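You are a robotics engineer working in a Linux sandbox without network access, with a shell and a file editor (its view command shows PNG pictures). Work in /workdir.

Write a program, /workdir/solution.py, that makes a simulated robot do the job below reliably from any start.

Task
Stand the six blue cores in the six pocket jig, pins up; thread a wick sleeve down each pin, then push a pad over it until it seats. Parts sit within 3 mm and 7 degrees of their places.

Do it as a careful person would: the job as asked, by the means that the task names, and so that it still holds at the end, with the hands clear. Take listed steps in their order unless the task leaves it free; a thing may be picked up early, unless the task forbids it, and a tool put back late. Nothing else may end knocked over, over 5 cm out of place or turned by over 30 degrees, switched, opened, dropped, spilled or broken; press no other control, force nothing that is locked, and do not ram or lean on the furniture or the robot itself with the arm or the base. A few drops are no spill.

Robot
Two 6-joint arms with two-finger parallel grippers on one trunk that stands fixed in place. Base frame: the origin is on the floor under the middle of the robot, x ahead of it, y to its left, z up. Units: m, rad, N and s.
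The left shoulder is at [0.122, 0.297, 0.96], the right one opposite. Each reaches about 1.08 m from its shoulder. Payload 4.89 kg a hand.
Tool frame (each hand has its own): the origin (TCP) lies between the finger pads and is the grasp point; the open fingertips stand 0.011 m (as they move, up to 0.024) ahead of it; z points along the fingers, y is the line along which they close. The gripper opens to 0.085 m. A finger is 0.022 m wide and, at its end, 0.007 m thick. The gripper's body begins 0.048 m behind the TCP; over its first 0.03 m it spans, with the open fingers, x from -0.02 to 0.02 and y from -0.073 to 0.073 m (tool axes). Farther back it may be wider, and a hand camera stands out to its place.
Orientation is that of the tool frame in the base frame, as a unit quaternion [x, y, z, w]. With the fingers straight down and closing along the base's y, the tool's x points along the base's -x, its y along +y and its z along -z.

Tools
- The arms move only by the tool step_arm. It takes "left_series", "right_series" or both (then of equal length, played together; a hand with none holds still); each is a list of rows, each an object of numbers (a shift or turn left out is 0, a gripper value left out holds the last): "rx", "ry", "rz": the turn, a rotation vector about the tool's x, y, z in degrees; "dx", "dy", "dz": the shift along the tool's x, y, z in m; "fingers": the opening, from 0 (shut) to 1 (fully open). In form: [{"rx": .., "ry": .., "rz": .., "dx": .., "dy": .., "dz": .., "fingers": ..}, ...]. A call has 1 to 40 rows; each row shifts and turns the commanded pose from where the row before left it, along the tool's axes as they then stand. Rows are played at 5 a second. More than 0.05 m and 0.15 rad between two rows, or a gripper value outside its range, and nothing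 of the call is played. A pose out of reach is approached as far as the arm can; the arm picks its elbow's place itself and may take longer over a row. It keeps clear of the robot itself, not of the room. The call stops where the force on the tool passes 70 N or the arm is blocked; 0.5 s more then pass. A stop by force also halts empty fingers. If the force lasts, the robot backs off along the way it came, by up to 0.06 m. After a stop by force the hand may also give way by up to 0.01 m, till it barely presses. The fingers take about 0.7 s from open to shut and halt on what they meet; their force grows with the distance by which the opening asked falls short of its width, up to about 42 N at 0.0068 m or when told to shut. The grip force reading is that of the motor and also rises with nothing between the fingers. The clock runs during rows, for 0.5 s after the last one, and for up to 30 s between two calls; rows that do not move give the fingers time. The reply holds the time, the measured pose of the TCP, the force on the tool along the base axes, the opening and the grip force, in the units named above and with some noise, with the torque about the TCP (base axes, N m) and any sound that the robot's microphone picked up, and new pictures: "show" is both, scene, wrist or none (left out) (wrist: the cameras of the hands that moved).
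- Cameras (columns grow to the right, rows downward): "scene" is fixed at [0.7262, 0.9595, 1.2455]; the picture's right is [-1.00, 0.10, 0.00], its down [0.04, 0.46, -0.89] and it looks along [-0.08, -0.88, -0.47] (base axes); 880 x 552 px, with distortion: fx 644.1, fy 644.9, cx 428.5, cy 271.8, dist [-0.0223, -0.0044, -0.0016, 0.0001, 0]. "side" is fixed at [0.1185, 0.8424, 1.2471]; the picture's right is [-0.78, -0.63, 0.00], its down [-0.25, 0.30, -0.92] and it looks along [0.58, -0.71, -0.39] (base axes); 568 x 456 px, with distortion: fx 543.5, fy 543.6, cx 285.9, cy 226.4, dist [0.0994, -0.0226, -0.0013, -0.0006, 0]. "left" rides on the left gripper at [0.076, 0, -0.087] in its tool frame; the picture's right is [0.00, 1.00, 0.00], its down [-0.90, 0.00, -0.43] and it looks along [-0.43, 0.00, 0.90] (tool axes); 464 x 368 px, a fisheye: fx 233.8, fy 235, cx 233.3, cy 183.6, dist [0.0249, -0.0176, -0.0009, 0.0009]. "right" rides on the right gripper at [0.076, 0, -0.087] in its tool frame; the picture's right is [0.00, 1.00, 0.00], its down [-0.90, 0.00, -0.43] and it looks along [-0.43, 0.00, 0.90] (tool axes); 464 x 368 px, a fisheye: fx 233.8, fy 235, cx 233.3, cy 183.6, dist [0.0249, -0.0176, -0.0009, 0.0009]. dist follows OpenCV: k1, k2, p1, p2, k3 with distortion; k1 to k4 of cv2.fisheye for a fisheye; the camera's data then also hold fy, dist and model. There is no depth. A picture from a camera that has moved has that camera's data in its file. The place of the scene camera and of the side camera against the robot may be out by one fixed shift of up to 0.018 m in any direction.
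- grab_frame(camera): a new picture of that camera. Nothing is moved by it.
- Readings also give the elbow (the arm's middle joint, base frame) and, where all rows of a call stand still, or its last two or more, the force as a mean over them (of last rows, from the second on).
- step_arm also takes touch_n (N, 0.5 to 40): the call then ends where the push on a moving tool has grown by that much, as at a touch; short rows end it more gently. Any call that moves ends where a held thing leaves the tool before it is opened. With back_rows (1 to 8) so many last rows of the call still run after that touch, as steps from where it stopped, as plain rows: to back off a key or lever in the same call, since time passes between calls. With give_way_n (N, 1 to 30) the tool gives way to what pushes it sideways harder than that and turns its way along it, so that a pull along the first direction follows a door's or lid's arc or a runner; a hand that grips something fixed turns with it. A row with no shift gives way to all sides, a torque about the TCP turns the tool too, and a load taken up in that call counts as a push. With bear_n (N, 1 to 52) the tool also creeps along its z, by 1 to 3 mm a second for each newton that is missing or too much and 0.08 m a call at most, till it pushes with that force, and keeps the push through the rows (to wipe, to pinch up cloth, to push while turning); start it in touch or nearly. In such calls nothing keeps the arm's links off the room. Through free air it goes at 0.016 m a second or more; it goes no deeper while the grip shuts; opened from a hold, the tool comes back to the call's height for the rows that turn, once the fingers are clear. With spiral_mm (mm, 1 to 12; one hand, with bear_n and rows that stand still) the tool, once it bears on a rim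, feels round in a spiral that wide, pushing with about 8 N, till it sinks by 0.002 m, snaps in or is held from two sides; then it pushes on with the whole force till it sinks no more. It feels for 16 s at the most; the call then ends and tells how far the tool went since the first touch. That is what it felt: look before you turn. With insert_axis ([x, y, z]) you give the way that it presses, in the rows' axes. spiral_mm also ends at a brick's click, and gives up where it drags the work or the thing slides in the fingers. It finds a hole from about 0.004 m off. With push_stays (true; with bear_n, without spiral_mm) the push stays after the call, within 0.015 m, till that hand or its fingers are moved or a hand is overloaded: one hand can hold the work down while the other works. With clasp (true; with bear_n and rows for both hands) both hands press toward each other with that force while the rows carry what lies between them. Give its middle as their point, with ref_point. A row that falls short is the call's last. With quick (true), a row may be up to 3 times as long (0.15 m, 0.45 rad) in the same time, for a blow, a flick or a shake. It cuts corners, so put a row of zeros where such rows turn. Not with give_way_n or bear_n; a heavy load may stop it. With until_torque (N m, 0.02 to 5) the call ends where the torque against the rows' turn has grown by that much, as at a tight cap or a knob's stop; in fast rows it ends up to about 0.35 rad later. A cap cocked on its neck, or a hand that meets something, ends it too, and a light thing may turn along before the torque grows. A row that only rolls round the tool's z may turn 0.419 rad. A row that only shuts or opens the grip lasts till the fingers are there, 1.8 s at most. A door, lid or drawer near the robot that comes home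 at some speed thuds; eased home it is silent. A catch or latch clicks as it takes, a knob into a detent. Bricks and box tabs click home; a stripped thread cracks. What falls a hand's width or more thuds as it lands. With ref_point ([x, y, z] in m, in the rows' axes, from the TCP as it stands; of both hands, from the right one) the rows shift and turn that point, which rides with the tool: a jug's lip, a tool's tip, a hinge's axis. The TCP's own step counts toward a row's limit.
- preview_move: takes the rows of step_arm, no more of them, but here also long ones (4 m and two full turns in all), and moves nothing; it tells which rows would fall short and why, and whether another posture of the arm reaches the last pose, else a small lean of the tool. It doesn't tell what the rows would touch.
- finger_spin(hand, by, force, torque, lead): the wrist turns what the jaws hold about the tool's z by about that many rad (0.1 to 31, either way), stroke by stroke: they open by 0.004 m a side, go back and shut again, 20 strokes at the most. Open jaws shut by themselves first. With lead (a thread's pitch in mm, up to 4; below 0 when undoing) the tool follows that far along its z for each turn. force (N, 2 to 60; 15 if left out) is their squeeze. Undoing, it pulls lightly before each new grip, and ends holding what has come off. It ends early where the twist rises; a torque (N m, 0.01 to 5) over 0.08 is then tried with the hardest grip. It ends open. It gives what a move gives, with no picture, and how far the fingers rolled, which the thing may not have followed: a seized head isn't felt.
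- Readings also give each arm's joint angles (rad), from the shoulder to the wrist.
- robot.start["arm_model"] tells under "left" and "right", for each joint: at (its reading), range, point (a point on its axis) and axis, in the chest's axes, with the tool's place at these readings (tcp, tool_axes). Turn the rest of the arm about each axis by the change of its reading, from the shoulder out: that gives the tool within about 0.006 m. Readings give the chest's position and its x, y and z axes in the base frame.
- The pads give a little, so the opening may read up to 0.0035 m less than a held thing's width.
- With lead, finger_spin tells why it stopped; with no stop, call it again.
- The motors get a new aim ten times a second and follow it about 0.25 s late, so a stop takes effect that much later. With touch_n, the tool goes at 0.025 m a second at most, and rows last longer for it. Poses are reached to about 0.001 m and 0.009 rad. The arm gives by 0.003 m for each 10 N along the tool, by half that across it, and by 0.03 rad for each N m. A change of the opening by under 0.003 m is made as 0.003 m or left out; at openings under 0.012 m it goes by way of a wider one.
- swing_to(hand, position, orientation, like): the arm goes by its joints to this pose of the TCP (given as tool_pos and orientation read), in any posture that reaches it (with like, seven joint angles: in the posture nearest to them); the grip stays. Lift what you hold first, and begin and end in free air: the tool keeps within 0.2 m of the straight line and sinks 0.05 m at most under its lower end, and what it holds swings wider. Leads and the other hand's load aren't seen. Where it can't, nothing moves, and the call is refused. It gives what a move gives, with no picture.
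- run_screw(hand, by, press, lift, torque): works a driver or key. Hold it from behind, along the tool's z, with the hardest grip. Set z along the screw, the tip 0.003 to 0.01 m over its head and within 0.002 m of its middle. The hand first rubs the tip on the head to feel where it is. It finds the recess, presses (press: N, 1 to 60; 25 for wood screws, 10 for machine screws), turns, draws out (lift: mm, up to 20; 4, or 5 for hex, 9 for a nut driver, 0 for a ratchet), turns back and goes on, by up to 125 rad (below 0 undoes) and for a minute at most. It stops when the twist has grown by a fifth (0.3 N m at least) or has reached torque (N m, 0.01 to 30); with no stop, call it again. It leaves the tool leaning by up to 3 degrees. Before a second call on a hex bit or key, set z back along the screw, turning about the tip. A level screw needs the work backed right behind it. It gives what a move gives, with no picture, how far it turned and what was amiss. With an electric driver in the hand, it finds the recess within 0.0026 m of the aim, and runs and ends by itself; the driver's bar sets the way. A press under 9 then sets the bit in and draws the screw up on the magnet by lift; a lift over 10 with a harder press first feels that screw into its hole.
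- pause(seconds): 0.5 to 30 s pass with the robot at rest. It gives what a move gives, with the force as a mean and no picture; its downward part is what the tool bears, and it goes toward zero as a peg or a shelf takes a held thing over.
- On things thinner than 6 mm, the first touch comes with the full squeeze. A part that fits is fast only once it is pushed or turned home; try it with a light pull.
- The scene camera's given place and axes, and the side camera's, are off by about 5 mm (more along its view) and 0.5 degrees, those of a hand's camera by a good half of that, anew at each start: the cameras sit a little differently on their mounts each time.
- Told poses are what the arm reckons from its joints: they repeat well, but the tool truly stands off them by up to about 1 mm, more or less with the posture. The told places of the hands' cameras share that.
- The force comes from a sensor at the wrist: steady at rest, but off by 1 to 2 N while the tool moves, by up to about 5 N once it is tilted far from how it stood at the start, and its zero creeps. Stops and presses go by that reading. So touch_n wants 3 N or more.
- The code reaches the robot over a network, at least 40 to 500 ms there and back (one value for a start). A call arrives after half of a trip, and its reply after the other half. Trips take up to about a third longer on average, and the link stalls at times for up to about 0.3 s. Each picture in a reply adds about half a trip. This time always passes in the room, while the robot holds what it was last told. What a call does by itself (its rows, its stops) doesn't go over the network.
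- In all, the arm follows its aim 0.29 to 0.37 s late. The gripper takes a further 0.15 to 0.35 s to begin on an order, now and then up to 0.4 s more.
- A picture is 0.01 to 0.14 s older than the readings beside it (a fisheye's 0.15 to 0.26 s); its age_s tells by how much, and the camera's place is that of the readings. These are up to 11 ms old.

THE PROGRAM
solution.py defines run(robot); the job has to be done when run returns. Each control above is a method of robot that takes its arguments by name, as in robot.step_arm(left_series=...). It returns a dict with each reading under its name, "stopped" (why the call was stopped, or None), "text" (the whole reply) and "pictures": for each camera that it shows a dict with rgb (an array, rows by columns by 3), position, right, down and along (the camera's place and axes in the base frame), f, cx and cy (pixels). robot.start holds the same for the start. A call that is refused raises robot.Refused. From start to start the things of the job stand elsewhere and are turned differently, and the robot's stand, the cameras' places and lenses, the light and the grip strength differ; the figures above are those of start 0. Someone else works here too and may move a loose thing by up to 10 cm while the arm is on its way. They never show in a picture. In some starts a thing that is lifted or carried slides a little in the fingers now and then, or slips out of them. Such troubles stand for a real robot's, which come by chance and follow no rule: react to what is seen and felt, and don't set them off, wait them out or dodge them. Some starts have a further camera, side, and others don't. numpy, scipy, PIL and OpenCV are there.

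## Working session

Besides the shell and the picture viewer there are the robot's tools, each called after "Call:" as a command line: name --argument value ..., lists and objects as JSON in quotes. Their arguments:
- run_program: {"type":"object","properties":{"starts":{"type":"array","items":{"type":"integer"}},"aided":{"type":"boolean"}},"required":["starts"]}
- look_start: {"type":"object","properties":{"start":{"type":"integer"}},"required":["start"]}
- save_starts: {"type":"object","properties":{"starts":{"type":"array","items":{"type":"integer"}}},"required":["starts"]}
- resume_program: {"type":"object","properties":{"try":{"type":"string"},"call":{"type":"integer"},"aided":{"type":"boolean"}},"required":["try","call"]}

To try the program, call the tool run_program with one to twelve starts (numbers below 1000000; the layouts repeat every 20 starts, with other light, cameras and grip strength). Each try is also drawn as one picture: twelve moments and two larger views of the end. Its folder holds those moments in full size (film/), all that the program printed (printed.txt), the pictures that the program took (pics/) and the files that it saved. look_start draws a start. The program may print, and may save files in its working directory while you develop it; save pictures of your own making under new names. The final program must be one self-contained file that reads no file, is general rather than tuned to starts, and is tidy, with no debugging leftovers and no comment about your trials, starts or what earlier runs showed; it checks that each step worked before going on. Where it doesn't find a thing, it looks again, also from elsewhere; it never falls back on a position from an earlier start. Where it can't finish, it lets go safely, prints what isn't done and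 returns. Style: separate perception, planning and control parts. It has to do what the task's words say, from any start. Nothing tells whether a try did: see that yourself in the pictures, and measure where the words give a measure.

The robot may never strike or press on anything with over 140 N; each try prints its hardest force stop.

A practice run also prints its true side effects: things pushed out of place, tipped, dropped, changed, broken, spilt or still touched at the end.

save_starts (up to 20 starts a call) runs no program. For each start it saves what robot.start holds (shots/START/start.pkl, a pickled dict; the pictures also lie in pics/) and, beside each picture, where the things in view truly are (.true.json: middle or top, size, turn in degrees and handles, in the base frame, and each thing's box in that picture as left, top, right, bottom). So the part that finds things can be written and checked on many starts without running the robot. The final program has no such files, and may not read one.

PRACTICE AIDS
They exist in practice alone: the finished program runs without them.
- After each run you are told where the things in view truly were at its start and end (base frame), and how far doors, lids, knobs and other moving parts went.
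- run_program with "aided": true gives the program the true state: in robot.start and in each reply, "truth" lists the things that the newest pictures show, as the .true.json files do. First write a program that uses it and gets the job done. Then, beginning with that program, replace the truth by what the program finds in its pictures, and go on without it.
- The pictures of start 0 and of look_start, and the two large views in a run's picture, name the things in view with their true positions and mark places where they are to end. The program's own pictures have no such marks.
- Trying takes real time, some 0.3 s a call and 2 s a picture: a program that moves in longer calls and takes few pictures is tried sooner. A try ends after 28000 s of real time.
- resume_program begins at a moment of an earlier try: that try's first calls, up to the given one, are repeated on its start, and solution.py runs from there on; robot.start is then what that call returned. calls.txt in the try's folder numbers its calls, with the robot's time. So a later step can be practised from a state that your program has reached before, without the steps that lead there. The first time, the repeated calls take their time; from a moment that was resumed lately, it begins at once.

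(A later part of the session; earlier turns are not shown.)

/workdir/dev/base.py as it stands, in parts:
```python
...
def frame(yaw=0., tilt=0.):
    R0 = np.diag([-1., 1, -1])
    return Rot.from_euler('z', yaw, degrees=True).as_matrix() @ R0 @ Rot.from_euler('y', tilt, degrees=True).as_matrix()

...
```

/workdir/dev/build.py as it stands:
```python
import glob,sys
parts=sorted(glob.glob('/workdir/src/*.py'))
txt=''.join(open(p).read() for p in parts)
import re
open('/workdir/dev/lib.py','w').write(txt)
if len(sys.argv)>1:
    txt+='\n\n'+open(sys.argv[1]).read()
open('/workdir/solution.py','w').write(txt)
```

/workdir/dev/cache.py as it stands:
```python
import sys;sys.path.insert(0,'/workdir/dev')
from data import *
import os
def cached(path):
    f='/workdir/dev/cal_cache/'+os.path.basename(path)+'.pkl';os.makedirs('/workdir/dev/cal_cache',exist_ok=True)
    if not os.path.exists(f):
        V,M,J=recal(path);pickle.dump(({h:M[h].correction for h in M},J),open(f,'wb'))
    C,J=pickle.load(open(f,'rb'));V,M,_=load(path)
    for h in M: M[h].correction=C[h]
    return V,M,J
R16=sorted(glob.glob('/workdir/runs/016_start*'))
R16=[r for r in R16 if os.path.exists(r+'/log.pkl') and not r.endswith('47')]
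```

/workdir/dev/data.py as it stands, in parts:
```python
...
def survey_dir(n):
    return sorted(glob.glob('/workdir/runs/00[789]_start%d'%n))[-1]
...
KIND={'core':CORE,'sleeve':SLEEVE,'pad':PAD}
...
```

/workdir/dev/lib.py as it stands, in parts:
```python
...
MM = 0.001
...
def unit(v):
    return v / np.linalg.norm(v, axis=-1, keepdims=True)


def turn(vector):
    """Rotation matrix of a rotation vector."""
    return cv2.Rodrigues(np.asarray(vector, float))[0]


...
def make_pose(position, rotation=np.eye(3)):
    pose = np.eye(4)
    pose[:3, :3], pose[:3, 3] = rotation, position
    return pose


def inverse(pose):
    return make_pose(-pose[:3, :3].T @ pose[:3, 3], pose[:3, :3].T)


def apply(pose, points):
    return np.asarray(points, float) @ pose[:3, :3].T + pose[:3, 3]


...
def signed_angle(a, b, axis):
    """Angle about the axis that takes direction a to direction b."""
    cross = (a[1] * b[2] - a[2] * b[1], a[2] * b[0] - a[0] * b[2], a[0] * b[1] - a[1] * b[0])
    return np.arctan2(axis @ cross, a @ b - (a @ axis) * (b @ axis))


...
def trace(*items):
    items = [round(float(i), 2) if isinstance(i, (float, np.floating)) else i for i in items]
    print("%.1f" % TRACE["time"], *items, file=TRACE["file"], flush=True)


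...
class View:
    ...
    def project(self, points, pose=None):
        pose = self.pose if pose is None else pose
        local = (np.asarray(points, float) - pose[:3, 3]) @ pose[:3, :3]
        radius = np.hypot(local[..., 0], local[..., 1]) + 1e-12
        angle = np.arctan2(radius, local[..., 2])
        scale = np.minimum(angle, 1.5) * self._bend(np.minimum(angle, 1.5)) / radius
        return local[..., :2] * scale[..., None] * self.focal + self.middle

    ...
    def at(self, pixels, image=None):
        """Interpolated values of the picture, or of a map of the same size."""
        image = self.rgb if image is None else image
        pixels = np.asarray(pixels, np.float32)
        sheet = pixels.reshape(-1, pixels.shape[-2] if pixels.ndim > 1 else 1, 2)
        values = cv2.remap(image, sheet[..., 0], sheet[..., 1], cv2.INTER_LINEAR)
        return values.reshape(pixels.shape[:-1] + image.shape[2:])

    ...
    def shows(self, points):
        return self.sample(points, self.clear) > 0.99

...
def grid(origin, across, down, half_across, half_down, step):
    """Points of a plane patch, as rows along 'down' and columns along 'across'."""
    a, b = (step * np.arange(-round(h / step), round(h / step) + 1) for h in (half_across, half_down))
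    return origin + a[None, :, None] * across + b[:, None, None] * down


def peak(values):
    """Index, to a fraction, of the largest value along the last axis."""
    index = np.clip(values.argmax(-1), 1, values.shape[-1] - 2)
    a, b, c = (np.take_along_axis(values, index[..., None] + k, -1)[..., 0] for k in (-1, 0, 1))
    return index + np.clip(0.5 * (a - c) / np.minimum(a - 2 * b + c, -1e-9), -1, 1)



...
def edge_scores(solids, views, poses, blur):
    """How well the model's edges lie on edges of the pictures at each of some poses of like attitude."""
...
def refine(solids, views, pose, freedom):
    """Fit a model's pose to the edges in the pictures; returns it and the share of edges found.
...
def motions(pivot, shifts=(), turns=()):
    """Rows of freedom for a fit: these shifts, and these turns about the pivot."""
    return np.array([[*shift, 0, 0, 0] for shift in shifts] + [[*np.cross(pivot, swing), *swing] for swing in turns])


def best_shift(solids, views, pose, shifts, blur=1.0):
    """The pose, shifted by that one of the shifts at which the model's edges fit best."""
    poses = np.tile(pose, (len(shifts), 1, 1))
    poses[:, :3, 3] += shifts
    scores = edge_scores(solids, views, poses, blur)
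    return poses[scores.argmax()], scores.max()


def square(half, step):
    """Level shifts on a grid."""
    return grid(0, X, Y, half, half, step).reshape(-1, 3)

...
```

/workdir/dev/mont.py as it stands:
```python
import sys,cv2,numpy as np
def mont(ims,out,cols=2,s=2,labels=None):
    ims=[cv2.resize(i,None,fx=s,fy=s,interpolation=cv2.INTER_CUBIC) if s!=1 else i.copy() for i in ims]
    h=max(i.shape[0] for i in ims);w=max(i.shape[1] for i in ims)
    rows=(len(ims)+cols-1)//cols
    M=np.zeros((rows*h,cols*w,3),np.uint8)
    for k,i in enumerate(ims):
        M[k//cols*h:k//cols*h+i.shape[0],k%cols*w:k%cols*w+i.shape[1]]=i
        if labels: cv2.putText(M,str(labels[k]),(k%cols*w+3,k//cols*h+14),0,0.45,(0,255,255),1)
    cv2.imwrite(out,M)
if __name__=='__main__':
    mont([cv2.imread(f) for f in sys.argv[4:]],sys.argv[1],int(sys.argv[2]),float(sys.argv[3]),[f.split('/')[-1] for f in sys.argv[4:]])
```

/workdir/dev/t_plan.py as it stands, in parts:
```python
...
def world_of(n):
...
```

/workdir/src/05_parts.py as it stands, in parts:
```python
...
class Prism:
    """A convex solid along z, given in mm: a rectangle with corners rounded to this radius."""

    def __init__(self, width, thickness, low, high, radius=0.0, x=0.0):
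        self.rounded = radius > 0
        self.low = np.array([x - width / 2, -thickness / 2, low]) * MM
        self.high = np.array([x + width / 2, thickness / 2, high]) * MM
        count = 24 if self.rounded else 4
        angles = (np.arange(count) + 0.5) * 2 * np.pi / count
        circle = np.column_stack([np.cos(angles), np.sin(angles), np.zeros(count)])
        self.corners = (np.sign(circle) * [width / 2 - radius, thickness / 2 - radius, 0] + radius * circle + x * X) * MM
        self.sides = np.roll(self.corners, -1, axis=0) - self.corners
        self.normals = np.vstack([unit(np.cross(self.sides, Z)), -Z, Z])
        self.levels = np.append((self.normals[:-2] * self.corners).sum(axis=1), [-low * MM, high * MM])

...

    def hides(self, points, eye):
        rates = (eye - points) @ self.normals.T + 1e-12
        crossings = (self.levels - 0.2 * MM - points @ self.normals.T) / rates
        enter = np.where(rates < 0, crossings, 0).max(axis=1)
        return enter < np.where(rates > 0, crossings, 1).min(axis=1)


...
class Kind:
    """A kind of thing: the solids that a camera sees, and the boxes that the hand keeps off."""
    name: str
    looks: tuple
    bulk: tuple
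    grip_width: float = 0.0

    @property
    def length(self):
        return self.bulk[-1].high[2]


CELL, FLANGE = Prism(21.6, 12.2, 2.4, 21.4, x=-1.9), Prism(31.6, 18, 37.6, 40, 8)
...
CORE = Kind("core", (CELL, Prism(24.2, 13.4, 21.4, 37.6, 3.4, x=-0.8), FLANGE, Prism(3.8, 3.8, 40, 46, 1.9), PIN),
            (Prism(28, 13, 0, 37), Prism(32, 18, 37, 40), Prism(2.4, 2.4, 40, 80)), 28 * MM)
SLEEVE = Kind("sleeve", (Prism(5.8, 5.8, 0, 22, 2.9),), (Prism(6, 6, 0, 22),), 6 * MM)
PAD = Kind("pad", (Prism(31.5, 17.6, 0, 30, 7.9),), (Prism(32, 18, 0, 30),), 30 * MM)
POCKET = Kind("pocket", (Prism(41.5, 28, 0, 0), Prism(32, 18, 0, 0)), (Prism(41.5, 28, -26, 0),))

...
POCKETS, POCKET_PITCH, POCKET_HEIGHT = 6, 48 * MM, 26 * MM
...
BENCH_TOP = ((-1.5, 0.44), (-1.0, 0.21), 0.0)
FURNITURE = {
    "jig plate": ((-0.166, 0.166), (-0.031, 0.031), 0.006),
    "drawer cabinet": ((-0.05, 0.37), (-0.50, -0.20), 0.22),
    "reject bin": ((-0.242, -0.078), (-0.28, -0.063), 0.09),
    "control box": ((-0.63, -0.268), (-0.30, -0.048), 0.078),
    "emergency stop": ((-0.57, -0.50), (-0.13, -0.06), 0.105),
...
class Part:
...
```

View /tmp/m.png

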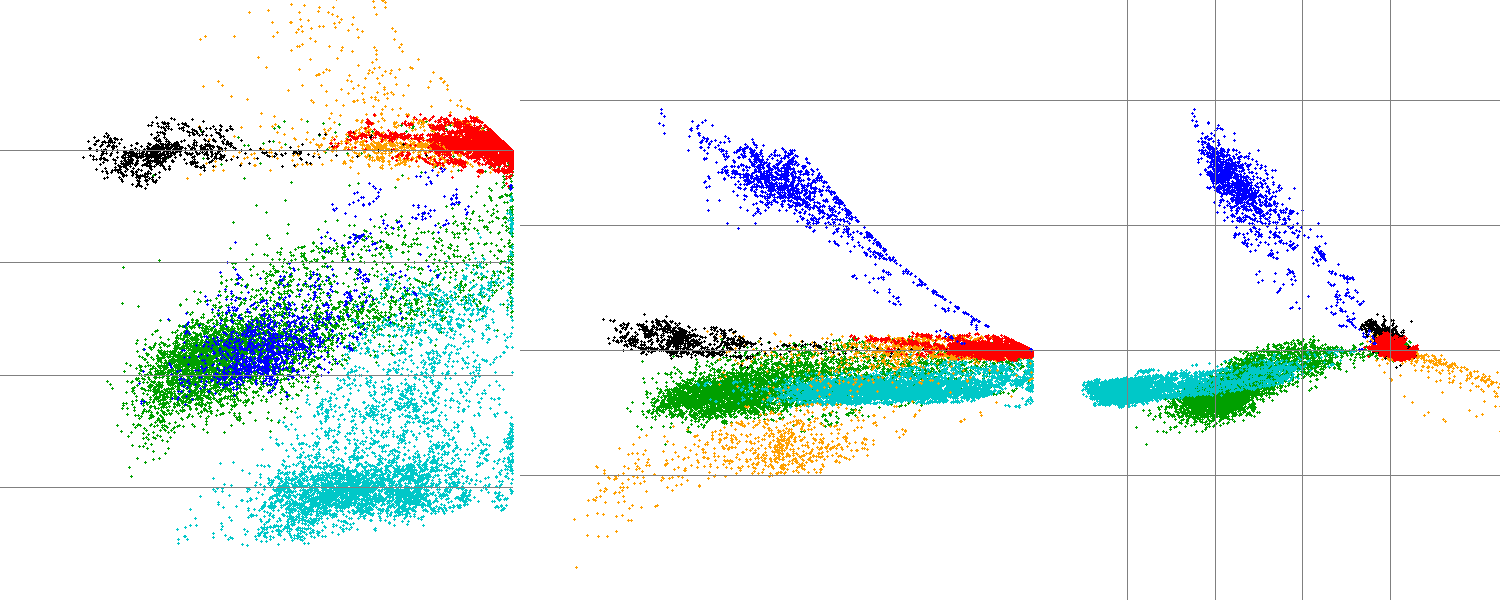

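```bash
cd /workdir; python3 - <<'E'
s=open('/workdir/src/05_parts.py').read()
s=s.replace('''PAD = Kind("pad", (Prism(31.5, 17.6, 0, 30, 7.9),), (Prism(32, 18, 0, 30),), 30 * MM)
''','''PAD = Kind("pad", (Prism(31.5, 17.6, 0, 30, 7.9), Prism(7, 7, 0, 0, 3.5), Prism(7, 7, 30, 30, 3.5)),
           (Prism(32, 18, 0, 30),), 30 * MM)
RACK = Kind("rack", (Prism(204, 40, 12, 12),), (Prism(204, 40, 0, 12),))
TRAY = Kind("tray", (Prism(205, 185, 14, 14, 10),),
            (Prism(205, 185, 0, 4), *(Prism(205, 5, 0, 14, y=y) for y in (-90, 90)),
             *(Prism(5, 185, 0, 14, x=x) for x in (-100, 100))))
''')
s=s.replace("radius=0.0, x=0.0):","radius=0.0, x=0.0, y=0.0):").replace("[x - width / 2, -thickness / 2, low]","[x - width / 2, y - thickness / 2, low]").replace("[x + width / 2, thickness / 2, high]","[x + width / 2, y + thickness / 2, high]")
s=s.replace("        self.corners = (np.sign(circle) * [width / 2 - radius, thickness / 2 - radius, 0] + radius * circle + x * X) * MM","        inner = np.sign(circle) * [width / 2 - radius, thickness / 2 - radius, 0]\n        self.corners = (inner + radius * circle + [x, y, 0]) * MM")
s=s.replace('''    def hides(self''','''    @property
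    def vertices(self):
        return np.vstack([self.corners + level * Z for level in (self.low[2], self.high[2])])

    def hides(self''')
open('/workdir/src/05_parts.py','w').write(s)
E
cat > src/14_find.py <<'E'


def greenness(rgb):
    return rgb[..., 1] - rgb[..., 0]


def paleness(rgb):
    red, green, blue = np.moveaxis(rgb, -1, 0)
    return np.float32((red > 0.9 * green) & (blue > 0.88 * red) & (blue < 1.15 * green) & (green > 130))


def blueness(rgb):
    return np.float32((rgb[..., 2] > 1.15 * rgb[..., 1] + 8) & (rgb[..., 2] > rgb[..., 0] + 35))


class Overhead:
    """The free part of the bench from above, pieced together from pictures at one height."""

    def __init__(self, views, jig, height, step=1.5 * MM, region=SURVEYED):
        (x0, x1), (y0, y1) = region
        self.step, self.bench = step, jig[2, 3] - POCKET_HEIGHT
        self.frame = jig @ make_pose([(x0 + x1) / 2, (y0 + y1) / 2, height - POCKET_HEIGHT])
        local = grid(0, X, Y, (x1 - x0) / 2, (y1 - y0) / 2, step)
        self.points = apply(self.frame, local)
        self.layers = []
        for view in views:
            pixels = view.project(self.points)
            steepness = unit(view.eye - self.points)[..., 2]
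            weight = np.float32(view.at(pixels, view.clear) * steepness * (steepness > 0.55))
            eye = apply(inverse(jig), view.eye) + POCKET_HEIGHT * Z
            for xs, ys, top in FURNITURE.values():
                corners = np.array(list(itertools.product(xs, ys, (0, min(top, 0.9 * eye[2])))))
                shadow = eye + (corners - eye) * ((eye[2] - height) / (eye[2] - corners[:, 2]))[:, None]
                cells = np.rint((shadow[:, :2] - [x0, y0]) / step).astype(np.int32)
                cv2.fillConvexPoly(weight, cv2.convexHull(cells), 0)
            self.layers.append((view.at(pixels), weight))
        self.weight = sum(weight for _, weight in self.layers)

    def mean(self, measure, size):
        """The measure, averaged over the pictures and over squares of that size; and how well each is seen."""
        window = (2 * round(size / self.step / 2) + 1,) * 2
        total = cv2.blur(sum(measure(rgb) * weight for rgb, weight in self.layers), window)
        weight = cv2.blur(self.weight, window)
        return total / np.maximum(weight, 1e-3), weight

    def spots(self, measure, size, least, apart):
        """Middles of the patches of about that size where the measure is high."""
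        share, weight = self.mean(measure, size)
        share = cv2.GaussianBlur(share * np.minimum(weight / 0.5, 1), (0, 0), size / self.step / 3)
        found = []
        while share.max() > least and len(found) < 30:
            found.append(self.points.reshape(-1, 3)[share.argmax()])
            share[np.linalg.norm(self.points - found[-1], axis=-1) < apart] = 0
        return found

    def find_holder(self, views, kind, sign):
        """The rack, which is greener than the bench (sign 1), or the tray, which is less so (sign -1)."""
        green, weight = self.mean(greenness, 0)
        image = sign * (green - np.median(green[weight > 0.3])) * (weight > 0.3)
        half = kind.bulk[0].high[:2]
        patch = grid(0, X, Y, 0.16, 0.16, 2 * self.step)
        best = (8.0, None)
        for angle in np.radians(np.arange(0, 180, 3)):
            beyond = (np.abs(patch @ turn(Z * angle))[..., :2] - half).max(axis=-1)
            inside, around = (beyond < 0) & (beyond > -0.02), (beyond > 0) & (beyond < 0.012)
            template = np.float32(inside / inside.sum() - around / around.sum())
            score = cv2.filter2D(np.float32(image[::2, ::2]), -1, template, borderType=cv2.BORDER_CONSTANT)
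            if score.max() > best[0]:
                middle = self.points[::2, ::2].reshape(-1, 3)[score.argmax()]
                best = (score.max(), make_pose([*middle[:2], self.bench], self.frame[:3, :3] @ turn(Z * angle)))
        if best[1] is None:
            return None
        near = best_views(views, best[1][:3, 3])
        swings = [best[1] @ make_pose(0, turn(Z * angle)) for angle in np.radians(np.arange(-4, 4.1, 1))]
        pose, _ = max((best_shift(kind.looks, near, pose, square(6 * MM, 1.5 * MM)) for pose in swings), key=second)
        pose, support = refine(kind.looks, near, pose, motions(pose[:3, 3], (5 * MM * X, 5 * MM * Y), [0.05 * Z]))
        trace("holder", kind.name, best[0], support)
        return Part(kind, pose) if support > 0.2 else None


def second(pair):
    return pair[1]


def best_views(views, point, count=3):
    """The nearest views that show the surroundings of a point."""
    around = point + square(0.015, 0.015)
    showing = [view for view in views if view.shows(around).all() and unit(view.eye - point)[2] > 0.2]
    return sorted(showing, key=lambda view: np.linalg.norm(view.eye - point))[:count]


def resting_pose(kind, rotation, anchor, spot, floor):
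    """A part in this attitude on a floor at that height, with its anchor point over the spot."""
    lowest = min((solid.vertices @ rotation[2]).min() for solid in kind.looks)
    return make_pose([*(spot - rotation @ anchor)[:2], floor - lowest], rotation)


def fit_loose(kind, views, spot, floor, attitudes):
    """The likeliest pose of a loose part about a spot, and the share of its edges found there."""
    anchor = (CELL.low + CELL.high) / 2 if kind is CORE else kind.length / 2 * Z
    yaws, shifts = (range(0, 360, 6), square(3 * MM, 1.5 * MM)) if kind is CORE else (range(0, 180, 10), square(8 * MM, 2 * MM))
    trials = []
    for (pitch, roll), yaw in itertools.product(attitudes, yaws):
        rotation = turn(Z * np.radians(yaw)) @ turn(X * np.radians(pitch)) @ turn(Z * np.radians(roll))
        trials.append(best_shift(kind.looks, views, resting_pose(kind, rotation, anchor, spot, floor), shifts, 1.4))
    fits = []
    for pose, _ in sorted(trials, key=second, reverse=True)[:5]:
        fits.append(refine(kind.looks, views, pose, free_motions(Part(kind, pose), 4 * MM, 0.12)))
    return max(fits, key=second)


def free_motions(part, shift, swing):
    return motions(part.middle, shift * np.eye(3), swing * np.eye(3))
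E
python3 - <<'E'
s=open('/workdir/src/05_parts.py').read()
s=s.replace("FURNITURE = {","SURVEYED = ((-0.66, 0.44), (-0.24, 0.21))\nFURNITURE = {")
open('/workdir/src/05_parts.py','w').write(s)
E
python3 dev/build.py
cat > dev/t_find.py <<'E'
from cache import *
import time,t_plan
from mont import mont
lib.trace=lambda *a:print('   ',*[round(float(x),2) if not isinstance(x,str) else x for x in a],end='')
ims=[]
for n in map(int,sys.argv[1:]) if len(sys.argv)>1 else range(20):
    V,M,J=cached(survey_dir(n));V=[v for v in V if v.tag!='park'];W=t_plan.world_of(n);t=time.time();print(n,end='')
    O=Overhead(V,J['left'],0.014)
    im=np.dstack([O.mean(lambda c:c[...,k],0)[0] for k in(2,1,0)]).astype(np.uint8).copy()
    cell=lambda p:tuple(np.rint(apply(inverse(O.frame),p)[:2]/O.step+np.array(im.shape[1::-1])/2).astype(int))
    for kind,sg in((RACK,1),(TRAY,-1)):
        H=O.find_holder(V,kind,sg)
        if H:
            F=W.holders[kind.name][0][0];print(' ',(H.pose-F)[:2,3].round(4)*1000,np.degrees(signed_angle(F[:3,0],H.pose[:3,0],Z)).round(1),end='')
            cv2.polylines(im,[np.array([cell(p) for p in apply(H.pose,kind.looks[0].corners)])],True,(0,255,255))
    C=O.spots(blueness,0.015,0.3,0.02);P=O.spots(paleness,0.021,0.45,0.027)
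    for p in C: cv2.circle(im,cell(p),6,(0,255,255))
    for p in P: cv2.circle(im,cell(p),10,(0,0,255))
    print(' cores',len(C),'pads',len(P),'%.1f'%(time.time()-t));ims.append(im)
mont(ims,'/tmp/m.png',3,0.8,list(range(20)))
E
cd dev; python3 t_find.py
```

```text
0    holder rack 59.37 0.63  [0.6 0.5] 179.5    holder tray 38.58 0.33  [-0.9 -0.4] -179.6 cores 6 pads 9 1.3
1    holder rack 57.12 0.66  [ 0.9 -0.4] -179.6    holder tray 27.56 0.38  [-0.2 -0. ] -179.5 cores 6 pads 6 1.4
2    holder rack 57.74 0.62  [ 0.2 -0.6] -179.6    holder tray 31.77 0.32  [-1.1 -4.2] -179.2 cores 6 pads 6 1.2
3    holder rack 56.29 0.69  [ 0.6 -0.3] 0.2    holder tray 31.12 0.38  [-1.6  0.8] 179.6 cores 6 pads 6 1.0
4    holder rack 63.16 0.69  [0.3 0.2] 0.1    holder tray 36.88 0.46  [-1.5 -2.1] -179.9 cores 6 pads 10 1.1
5    holder rack 61.94 0.65  [ 0.8 -1. ] 0.7    holder tray 36.8 0.39  [-0.2  0.1] -179.2 cores 6 pads 10 1.4
6    holder rack 67.91 0.7  [-1.1  0.2] -179.8    holder tray 43.52 0.41  [-4.5  0.1] -179.6 cores 6 pads 30 1.5
7    holder rack 60.18 0.64  [-0.3 -0.8] -179.8    holder tray 34.25 0.41  [-2.5 -0. ] -179.6 cores 6 pads 8 1.3
8    holder rack 61.1 0.64  [ 0.6 -0.1] -0.3    holder tray 34.61 0.41  [ 0.3 -3. ] -179.7 cores 6 pads 7 1.2
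9    holder rack 57.06 0.69  [0.5 0.2] 0.3    holder tray 39.41 0.41  [-3.   1.2] 179.7 cores 6 pads 19 1.2
10    holder rack 61.42 0.63  [ 0.6 -1.5] -179.8    holder tray 28.09 0.44  [-0.5 -0.1] -179.2 cores 6 pads 6 1.3
11    holder rack 64.11 0.63  [ 0.3 -0.1] 179.6    holder tray 31.46 0.45  [-1.6 -3. ] 179.9 cores 6 pads 7 1.3
12    holder rack 59.73 0.59  [ 0.  -0.5] -179.3    holder tray 34.01 0.35  [-1.3 -2.3] -178.9 cores 6 pads 6 1.2
13    holder rack 62.26 0.65  [0.1 0.2] 0.5    holder tray 33.99 0.46  [-1.6 -2.9] -179.8 cores 6 pads 11 1.3
14    holder rack 61.21 0.68  [ 0.1 -0. ] 0.4    holder tray 36.27 0.35  [-2.2 -2. ] -178.8 cores 6 pads 9 1.3
15    holder rack 53.34 0.65  [-0.3 -0.8] 179.6    holder tray 29.05 0.31  [-2.  -1.3] -180.0 cores 6 pads 7 1.2
16    holder rack 53.49 0.7  [ 1.2 -0.8] -0.2    holder tray 31.9 0.39  [-1.1  0. ] -179.9 cores 6 pads 6 1.2
17    holder rack 54.99 0.63  [0.6 0.6] -0.1    holder tray 29.48 0.4  [-0.6 -2.6] 179.9 cores 6 pads 6 1.2
18    holder rack 60.32 0.72  [-0.3 -0.1] -179.6    holder tray 36.48 0.44  [-2.3 -0.5] -179.8 cores 6 pads 7 1.2
19    holder rack 59.09 0.57  [0.3 0.8] -179.7    holder tray 36.87 0.36  [-1.3 -1.1] -178.9 cores 6 pads 6 1.3
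```

View /tmp/m.png

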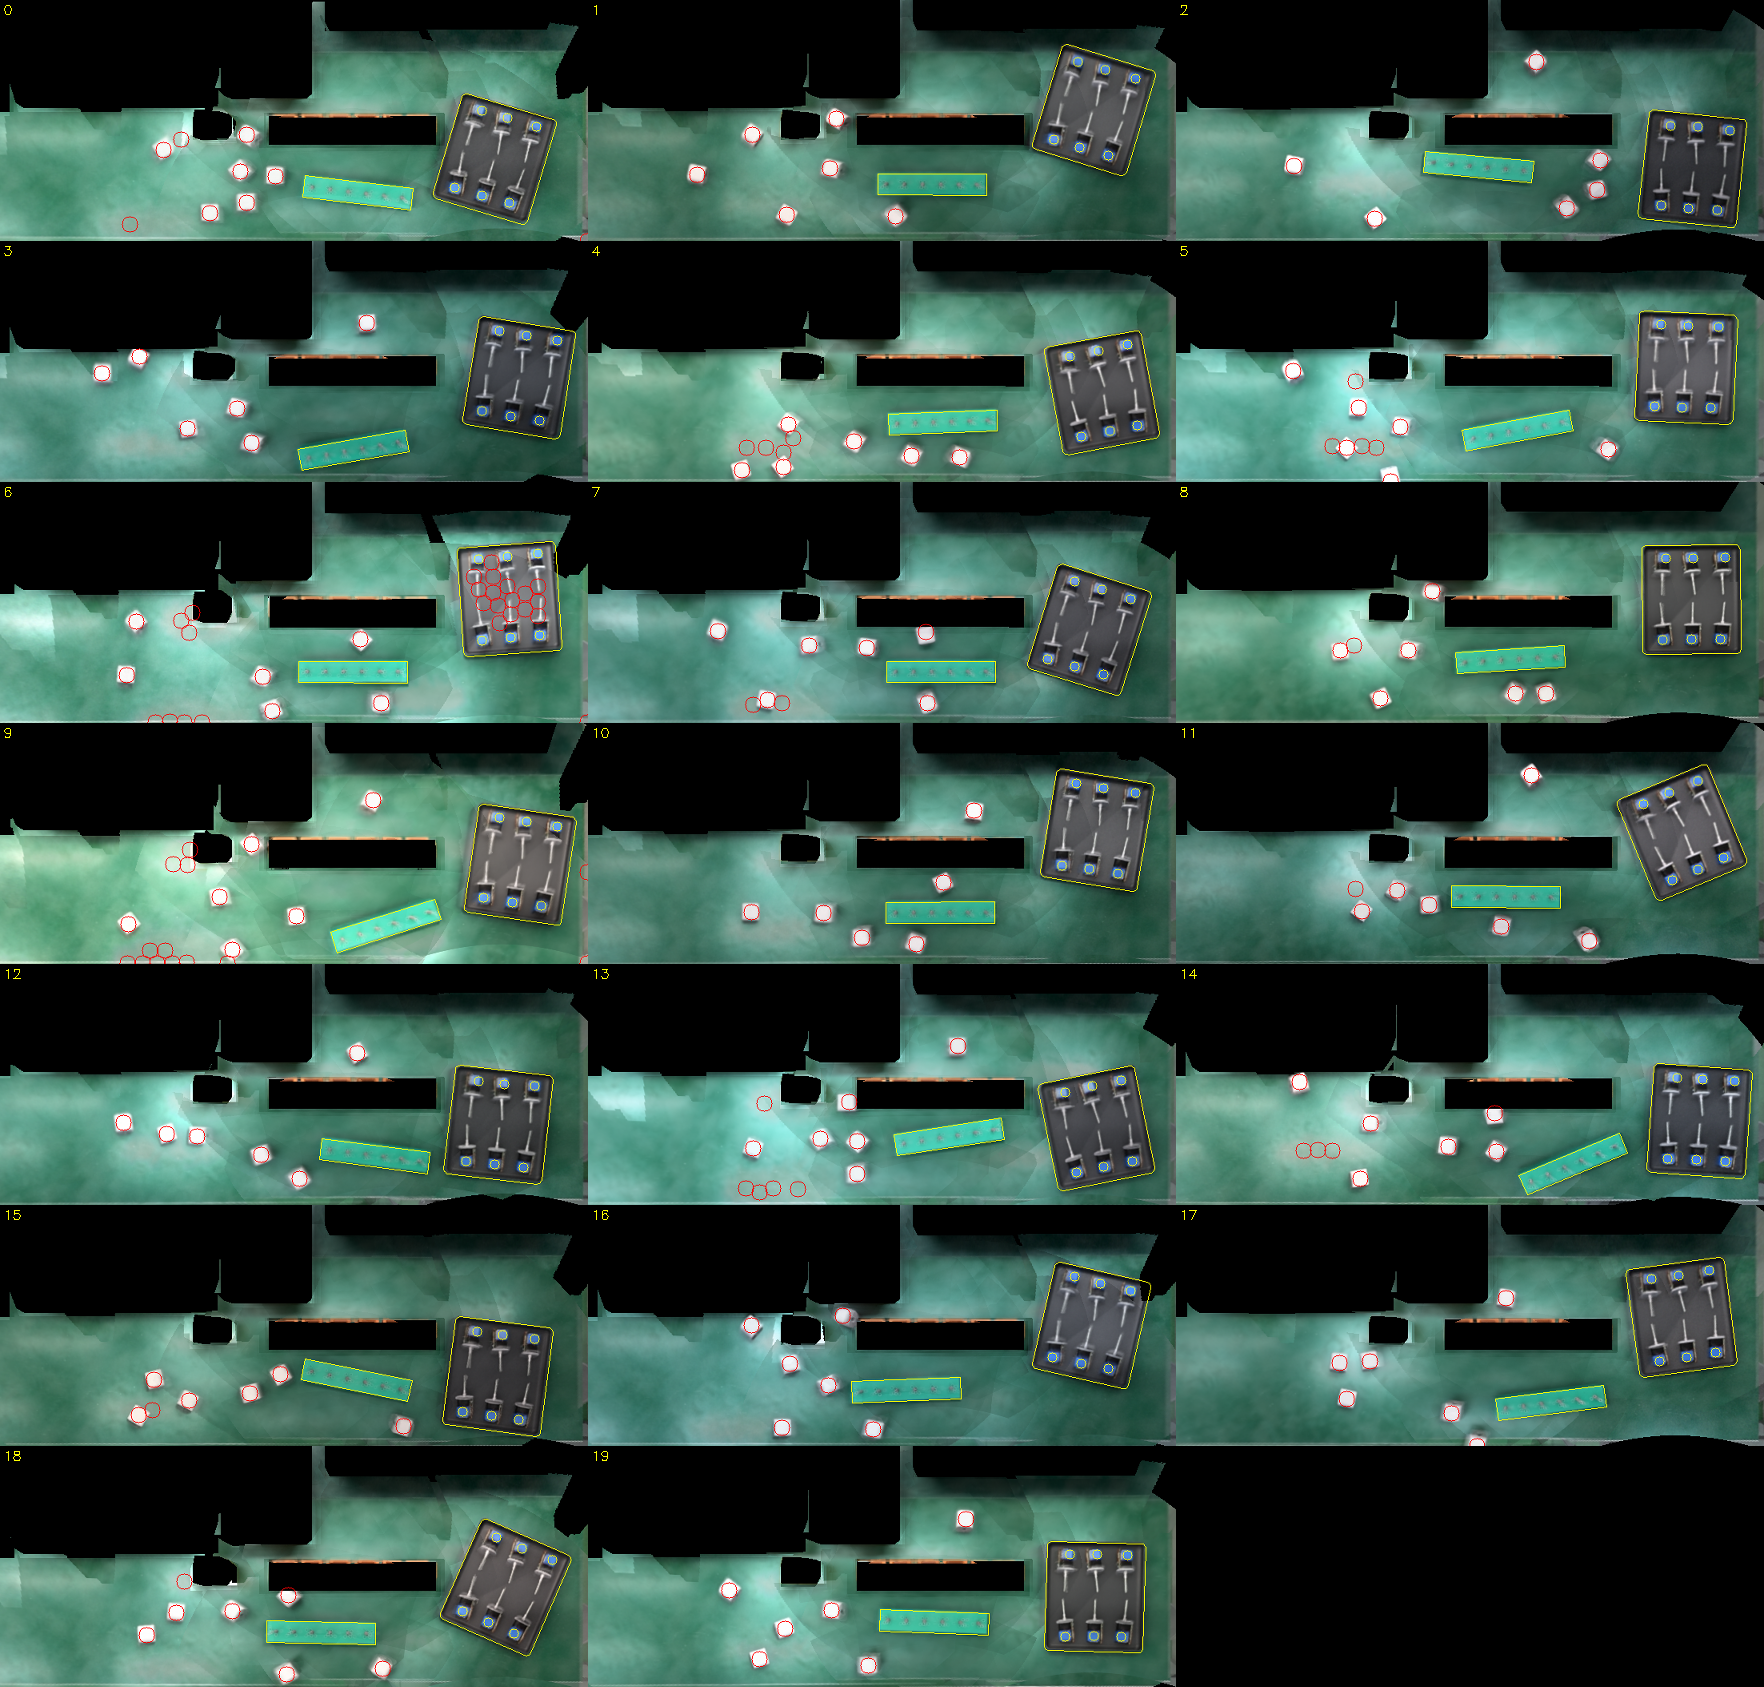

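```bash
cd /workdir; sed -i 's/SURVEYED = ((-0.66, 0.44), (-0.24, 0.21))/SURVEYED = ((-0.66, 0.46), (-0.24, 0.235))/' src/05_parts.py; python3 dev/build.py
cat >> dev/t_shape.py <<'E'
if what=='tray':
    pass
E
cat > dev/t_tray.py <<'E'
from cache import *
import t_plan
data=[]
for n in range(12):
    V,M,J=cached(survey_dir(n));V=[v for v in V if v.tag!='park'];O=Overhead(V,J['left'],0.014);H=O.find_holder(V,TRAY,-1)
    data.append([[v for v in V if v.hand=='left' and v.tag in('first','tray','cal')],H.pose])
make=lambda q:(Prism(q[0],q[1],q[2],q[2],q[3]),)
q=np.array([205,185,14,10.])
for r in range(5):
    for d in data: d[1],s=refine(make(q),d[0],d[1],motions(d[1][:3,3],(5*MM*X,5*MM*Y),[0.05*Z]))
    f=lambda q:np.mean([edge_scores(make(q),vs,[P],0.6)[0] for vs,P in data])
    for i in range(4):
        ds=np.linspace(-4,4,9);q[i]+=np.interp(peak(np.array([f(q+d*np.eye(4)[i]) for d in ds])),range(9),ds)
    print(q,f(q))
E
cat > dev/t_fit.py <<'E'
from cache import *
import time,t_plan
def cmp(kind,P,W):
    T=[p for p in W.loose if p.kind.name==kind.name];m=Part(kind,P).middle
    p=min(T,key=lambda p:np.linalg.norm(p.middle-m))
    if np.linalg.norm(p.middle-m)>0.025: return '   (no truth) z %.1f tilt %.0f %.0f'%(m[2]*1000-760,*np.degrees(np.arcsin(P[2,[2,0]])))
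    a=[np.degrees(np.arccos(min(1,abs(P[:3,k]@p.pose[:3,k])))) for k in(2,0)]
    return '%s axis %.1f x %.1f  z %.1f %s'%(((m-p.middle)*1000).round(1),*a,m[2]*1000-760,'BAD' if max(a)>4 or np.linalg.norm(m-p.middle)>0.0025 else '')
what=sys.argv[1]
for n in map(int,sys.argv[2:]) if len(sys.argv)>2 else range(20):
    V,M,J=cached(survey_dir(n));V=[v for v in V if v.tag!='park'];W=t_plan.world_of(n);t=time.time()
    O=Overhead(V,J['left'],0.014)
    for p in O.spots(blueness,0.015,0.3,0.02) if what=='core' else O.spots(paleness,0.021,0.55,0.027)[:9]:
        vs=best_views(V,p)
        if not vs: print(n,'noview');continue
        if what=='core': P,s=fit_loose(CORE,vs,p,O.bench+0.004,[(86,0),(86,180)])
        else: P,s=fit_loose(PAD,vs,p,O.bench,[(90,0),(0,0)])
        print(n,len(vs),'d %.2f sup %.2f'%(np.linalg.norm(vs[0].eye-p),s),cmp(KIND[what],P,W))
    print('t',round(time.time()-t,1))
E
cd dev; (python3 t_fit.py core > /tmp/core.txt &) ; python3 t_fit.py pad > /tmp/pad.txt; python3 t_tray.py;  head -22 /tmp/core.txt; grep -c . /tmp/core.txt; grep BAD /tmp/core.txt; cat /tmp/pad.txt | awk '$6<0.5 || /BAD/ || /^t/' 
```

```text
[202.06 182.56  13.11  10.26] 0.6019102125638894
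[201.83 182.33  12.47  10.2 ] 0.6510373664610194
[202.02 182.05  12.03   9.57] 0.6570545230837661
[202.32 181.83  11.79   9.45] 0.6580830685504548
[202.55 181.77  11.66   9.78] 0.6585537643508795
0
0 1 d 0.60 sup 0.20    (no truth) z 8.8 tilt -1 0
0 2 d 0.32 sup 0.17    (no truth) z 14.8 tilt 89 0
0 2 d 0.31 sup 0.19    (no truth) z 14.9 tilt 88 2
0 2 d 0.31 sup 0.18    (no truth) z 15.2 tilt 90 -0
t 2.4
t 1.8
2 3 d 0.24 sup 0.49    (no truth) z 9.3 tilt 1 3
2 3 d 0.26 sup 0.63 [ 1.2 -1.3  1.8] axis 1.1 x 1.2  z 10.8 BAD
t 1.9
3 3 d 0.34 sup 0.59 [ 2.9 -0.7 -0.4] axis 2.9 x 1.5  z 8.6 BAD
3 3 d 0.21 sup 0.60 [ 4.2 -0.4 -1. ] axis 1.2 x 21.1  z 8.0 BAD
t 1.7
4 noview
t 1.7
5 1 d 0.48 sup 0.63 [ 3.  -0.1 -0.1] axis 4.2 x 3.3  z 8.9 BAD
5 2 d 0.30 sup 0.61 [ 1.6 -1.7  2.9] axis 89.2 x 89.3  z 11.9 BAD
5 2 d 0.33 sup 0.15    (no truth) z 16.3 tilt 88 1
5 2 d 0.29 sup 0.65 [ 1.5  0.5 -0. ] axis 5.8 x 0.8  z 9.0 BAD
5 2 d 0.32 sup 0.12    (no truth) z 8.7 tilt -1 -1
5 2 d 0.34 sup 0.16    (no truth) z 16.5 tilt 89 0
t 1.9
6 1 d 0.43 sup 0.07    (no truth) z 9.0 tilt -0 0
6 1 d 0.42 sup 0.25    (no truth) z 7.2 tilt 0 1
6 2 d 0.31 sup 0.18    (no truth) z 7.9 tilt 2 0
6 1 d 0.40 sup 0.26    (no truth) z 8.6 tilt 1 -0
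6 2 d 0.32 sup 0.17    (no truth) z 8.4 tilt 3 0
6 1 d 0.59 sup 0.15    (no truth) z 8.4 tilt 1 0
6 2 d 0.33 sup 0.16    (no truth) z 15.3 tilt 88 1
6 2 d 0.31 sup 0.17    (no truth) z 9.5 tilt 2 -1
t 1.7
7 3 d 0.16 sup 0.49 [-0.1 -0.   0.5] axis 2.9 x 2.4  z 12.5 
7 2 d 0.31 sup 0.66 [ 0.1 -0.2 -0.8] axis 5.2 x 1.5  z 8.2 BAD
7 3 d 0.30 sup 0.49 [ 0.2  3.8 -1.2] axis 90.0 x 89.9  z 7.8 BAD
t 2.0
8 2 d 0.30 sup 0.52 [ 3.  -0.3  0.2] axis 1.5 x 1.2  z 9.2 BAD
8 2 d 0.30 sup 0.79 [ 2.1 -0.5  1.4] axis 2.5 x 0.4  z 10.4 BAD
t 1.9
9 noview
9 1 d 0.45 sup 0.19    (no truth) z 7.1 tilt -1 -0
9 1 d 0.48 sup 0.16    (no truth) z 9.7 tilt -2 -0
9 2 d 0.33 sup 0.18    (no truth) z 15.0 tilt 89 0
9 2 d 0.43 sup 0.16    (no truth) z 8.4 tilt -1 -0
9 2 d 0.41 sup 0.20    (no truth) z 8.3 tilt -1 0
9 2 d 0.31 sup 0.17    (no truth) z 15.0 tilt 90 0
t 1.9
t 1.9
11 2 d 0.34 sup 0.20    (no truth) z 7.2 tilt 0 -4
11 1 d 0.49 sup 0.15    (no truth) z 8.1 tilt 1 0
t 2.1
12 3 d 0.21 sup 0.54 [ 1.4  0.8 -1.5] axis 2.1 x 5.1  z 7.5 BAD
t 1.7
13 3 d 0.21 sup 0.54 [ 3.   0.5 -0.9] axis 0.2 x 16.2  z 8.1 BAD
13 1 d 0.56 sup 0.13    (no truth) z 8.3 tilt 1 -0
t 2.0
14 1 d 0.46 sup 0.49 [ 4.6  1.5 -1.7] axis 6.8 x 6.4  z 7.3 BAD
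14 3 d 0.16 sup 0.59 [-0.2 -0.6  0.2] axis 1.1 x 15.5  z 11.2 BAD
14 1 d 0.57 sup 0.18    (no truth) z 7.7 tilt 1 0
14 2 d 0.34 sup 0.21    (no truth) z 6.6 tilt 1 -1
14 2 d 0.33 sup 0.16    (no truth) z 13.7 tilt 87 -1
t 2.2
15 2 d 0.29 sup 0.63 [-0.4 -0.8 -1.5] axis 4.4 x 0.9  z 7.5 BAD
15 3 d 0.28 sup 0.68 [-1.  -1.9  1.3] axis 0.8 x 0.7  z 10.3 BAD
t 1.7
16 2 d 0.29 sup 0.61 [ 2.7 -0.7  1.4] axis 6.7 x 1.1  z 10.4 BAD
t 1.7
17 2 d 0.30 sup 0.55 [ 2.4  0.2 -0.8] axis 1.4 x 0.5  z 8.2 BAD
17 2 d 0.30 sup 0.56 [ 3.2 -0.5 -1.2] axis 6.6 x 0.6  z 7.8 BAD
17 2 d 0.32 sup 0.16    (no truth) z 8.5 tilt -1 -2
t 1.9
18 3 d 0.17 sup 0.58 [-0.3  0.2  0.3] axis 8.4 x 9.9  z 13.3 BAD
18 2 d 0.32 sup 0.13    (no truth) z 8.7 tilt -1 0
18 2 d 0.33 sup 0.16    (no truth) z 14.8 tilt 89 0
18 noview
t 2.3
19 3 d 0.26 sup 0.52 [2.1 0.8 1.5] axis 0.4 x 1.0  z 10.5 BAD
19 3 d 0.21 sup 0.62 [ 8.5  1.3 -2.9] axis 87.7 x 86.5  z 6.1 BAD
19 2 d 0.28 sup 0.69 [2.3 0.3 1.3] axis 4.4 x 2.0  z 10.3 BAD
t 1.6
```

```bash
cd /workdir; python3 - <<'E'
s=open('/workdir/src/05_parts.py').read()
a=s.index('TRAY = Kind');b=s.index('POCKET = Kind')
s=s[:a]+'''TRAY = Kind("tray", (Prism(202.5, 182, 12, 12, 10),),
            (Prism(205, 185, 0, 4), *(Prism(205, 6, 0, 14, y=y) for y in (-89.5, 89.5)),
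             *(Prism(6, 185, 0, 14, x=x) for x in (-99.5, 99.5))))
'''+s[b:]
open('/workdir/src/05_parts.py','w').write(s)
E
python3 dev/build.py; sleep 100; head -15 /tmp/core.txt; grep -c . /tmp/core.txt; grep -E "BAD|no" /tmp/core.txt; awk '/sup/{print $6}' /tmp/core.txt | sort | head -5
```

```text
0 2 d 0.26 sup 0.62 [0.4 0.1 0. ] axis 1.4 x 0.6  z 13.0 
0 2 d 0.27 sup 0.57 [0.5 0.1 0.1] axis 1.1 x 0.9  z 13.1 
0 2 d 0.26 sup 0.63 [ 1.2 -0.1  0.2] axis 0.8 x 3.2  z 13.2 
0 2 d 0.26 sup 0.60 [ 1.2 -1.2  1.9] axis 1.4 x 3.3  z 14.9 BAD
0 3 d 0.27 sup 0.57 [ 0.8 -0.3  1.3] axis 0.8 x 0.8  z 14.3 
0 2 d 0.26 sup 0.61 [ 0.2 -0.7  2.3] axis 1.2 x 4.0  z 15.3 
t 3.2
1 3 d 0.27 sup 0.56 [-0.1 -1.2  1. ] axis 0.6 x 1.8  z 14.0 
1 2 d 0.26 sup 0.58 [ 0.1 -1.8  1. ] axis 1.5 x 1.9  z 14.0 
1 3 d 0.31 sup 0.50 [ 1.2 -1.1  1. ] axis 0.4 x 1.0  z 14.0 
1 1 d 0.49 sup 0.54 [ 3.4  0.1 -0.2] axis 1.7 x 1.4  z 12.8 BAD
1 2 d 0.26 sup 0.61 [ 0.  -1.   1.2] axis 1.4 x 3.5  z 14.2 
1 3 d 0.30 sup 0.50 [ 1.5 -1.6  0.7] axis 1.1 x 0.4  z 13.7 
t 3.2
2 2 d 0.29 sup 0.56 [-0.1 -1.3 -0.5] axis 1.2 x 2.8  z 12.5 
140
0 2 d 0.26 sup 0.60 [ 1.2 -1.2  1.9] axis 1.4 x 3.3  z 14.9 BAD
1 1 d 0.49 sup 0.54 [ 3.4  0.1 -0.2] axis 1.7 x 1.4  z 12.8 BAD
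2 2 d 0.26 sup 0.53 [ 1.8 -1.2 -1.4] axis 1.4 x 0.9  z 11.6 BAD
3 1 d 0.53 sup 0.51 [ 2.7  2.3 -0.9] axis 2.1 x 1.6  z 12.1 BAD
3 2 d 0.27 sup 0.56 [ 0.2 -0.1  0.4] axis 1.3 x 4.0  z 13.4 BAD
5 2 d 0.26 sup 0.58 [-0.4 -0.8  1. ] axis 1.9 x 5.3  z 14.0 BAD
6 2 d 0.27 sup 0.59 [-1.4  0.5 -0.3] axis 2.7 x 4.4  z 12.7 BAD
6 3 d 0.31 sup 0.49 [-2.6 -0.6  1.2] axis 0.4 x 2.5  z 14.2 BAD
6 3 d 0.30 sup 0.50 [-2.3 -0.9  0.6] axis 1.4 x 5.7  z 13.6 BAD
8 1 d 0.43 sup 0.55 [ 2.5  0.4 -1.3] axis 2.3 x 1.6  z 11.7 BAD
8 3 d 0.30 sup 0.56 [ 1.9  0.1 -0.5] axis 0.7 x 4.4  z 12.5 BAD
12 2 d 0.27 sup 0.59 [-0.7 -0.5 -0.4] axis 0.9 x 5.0  z 12.6 BAD
14 2 d 0.27 sup 0.59 [-0.3 -0.6 -0.6] axis 1.2 x 4.0  z 12.4 BAD
15 2 d 0.28 sup 0.60 [-1.8 -2.   0.1] axis 0.3 x 1.3  z 13.1 BAD
15 2 d 0.28 sup 0.61 [-1.1 -2.5 -0.1] axis 0.8 x 0.9  z 12.9 BAD
15 2 d 0.28 sup 0.62 [-1.7 -1.8 -0.4] axis 1.1 x 3.0  z 12.6 BAD
15 2 d 0.26 sup 0.59 [-0.5 -2.5 -0.4] axis 2.1 x 0.6  z 12.6 BAD
16 1 d 0.56 sup 0.49 [ 6.3  1.7 -0.5] axis 3.6 x 3.0  z 12.5 BAD
18 2 d 0.27 sup 0.63 [-0.5 -0.9 -0.6] axis 1.2 x 4.2  z 12.4 BAD
0.47
0.48
0.48
0.49
0.49
```

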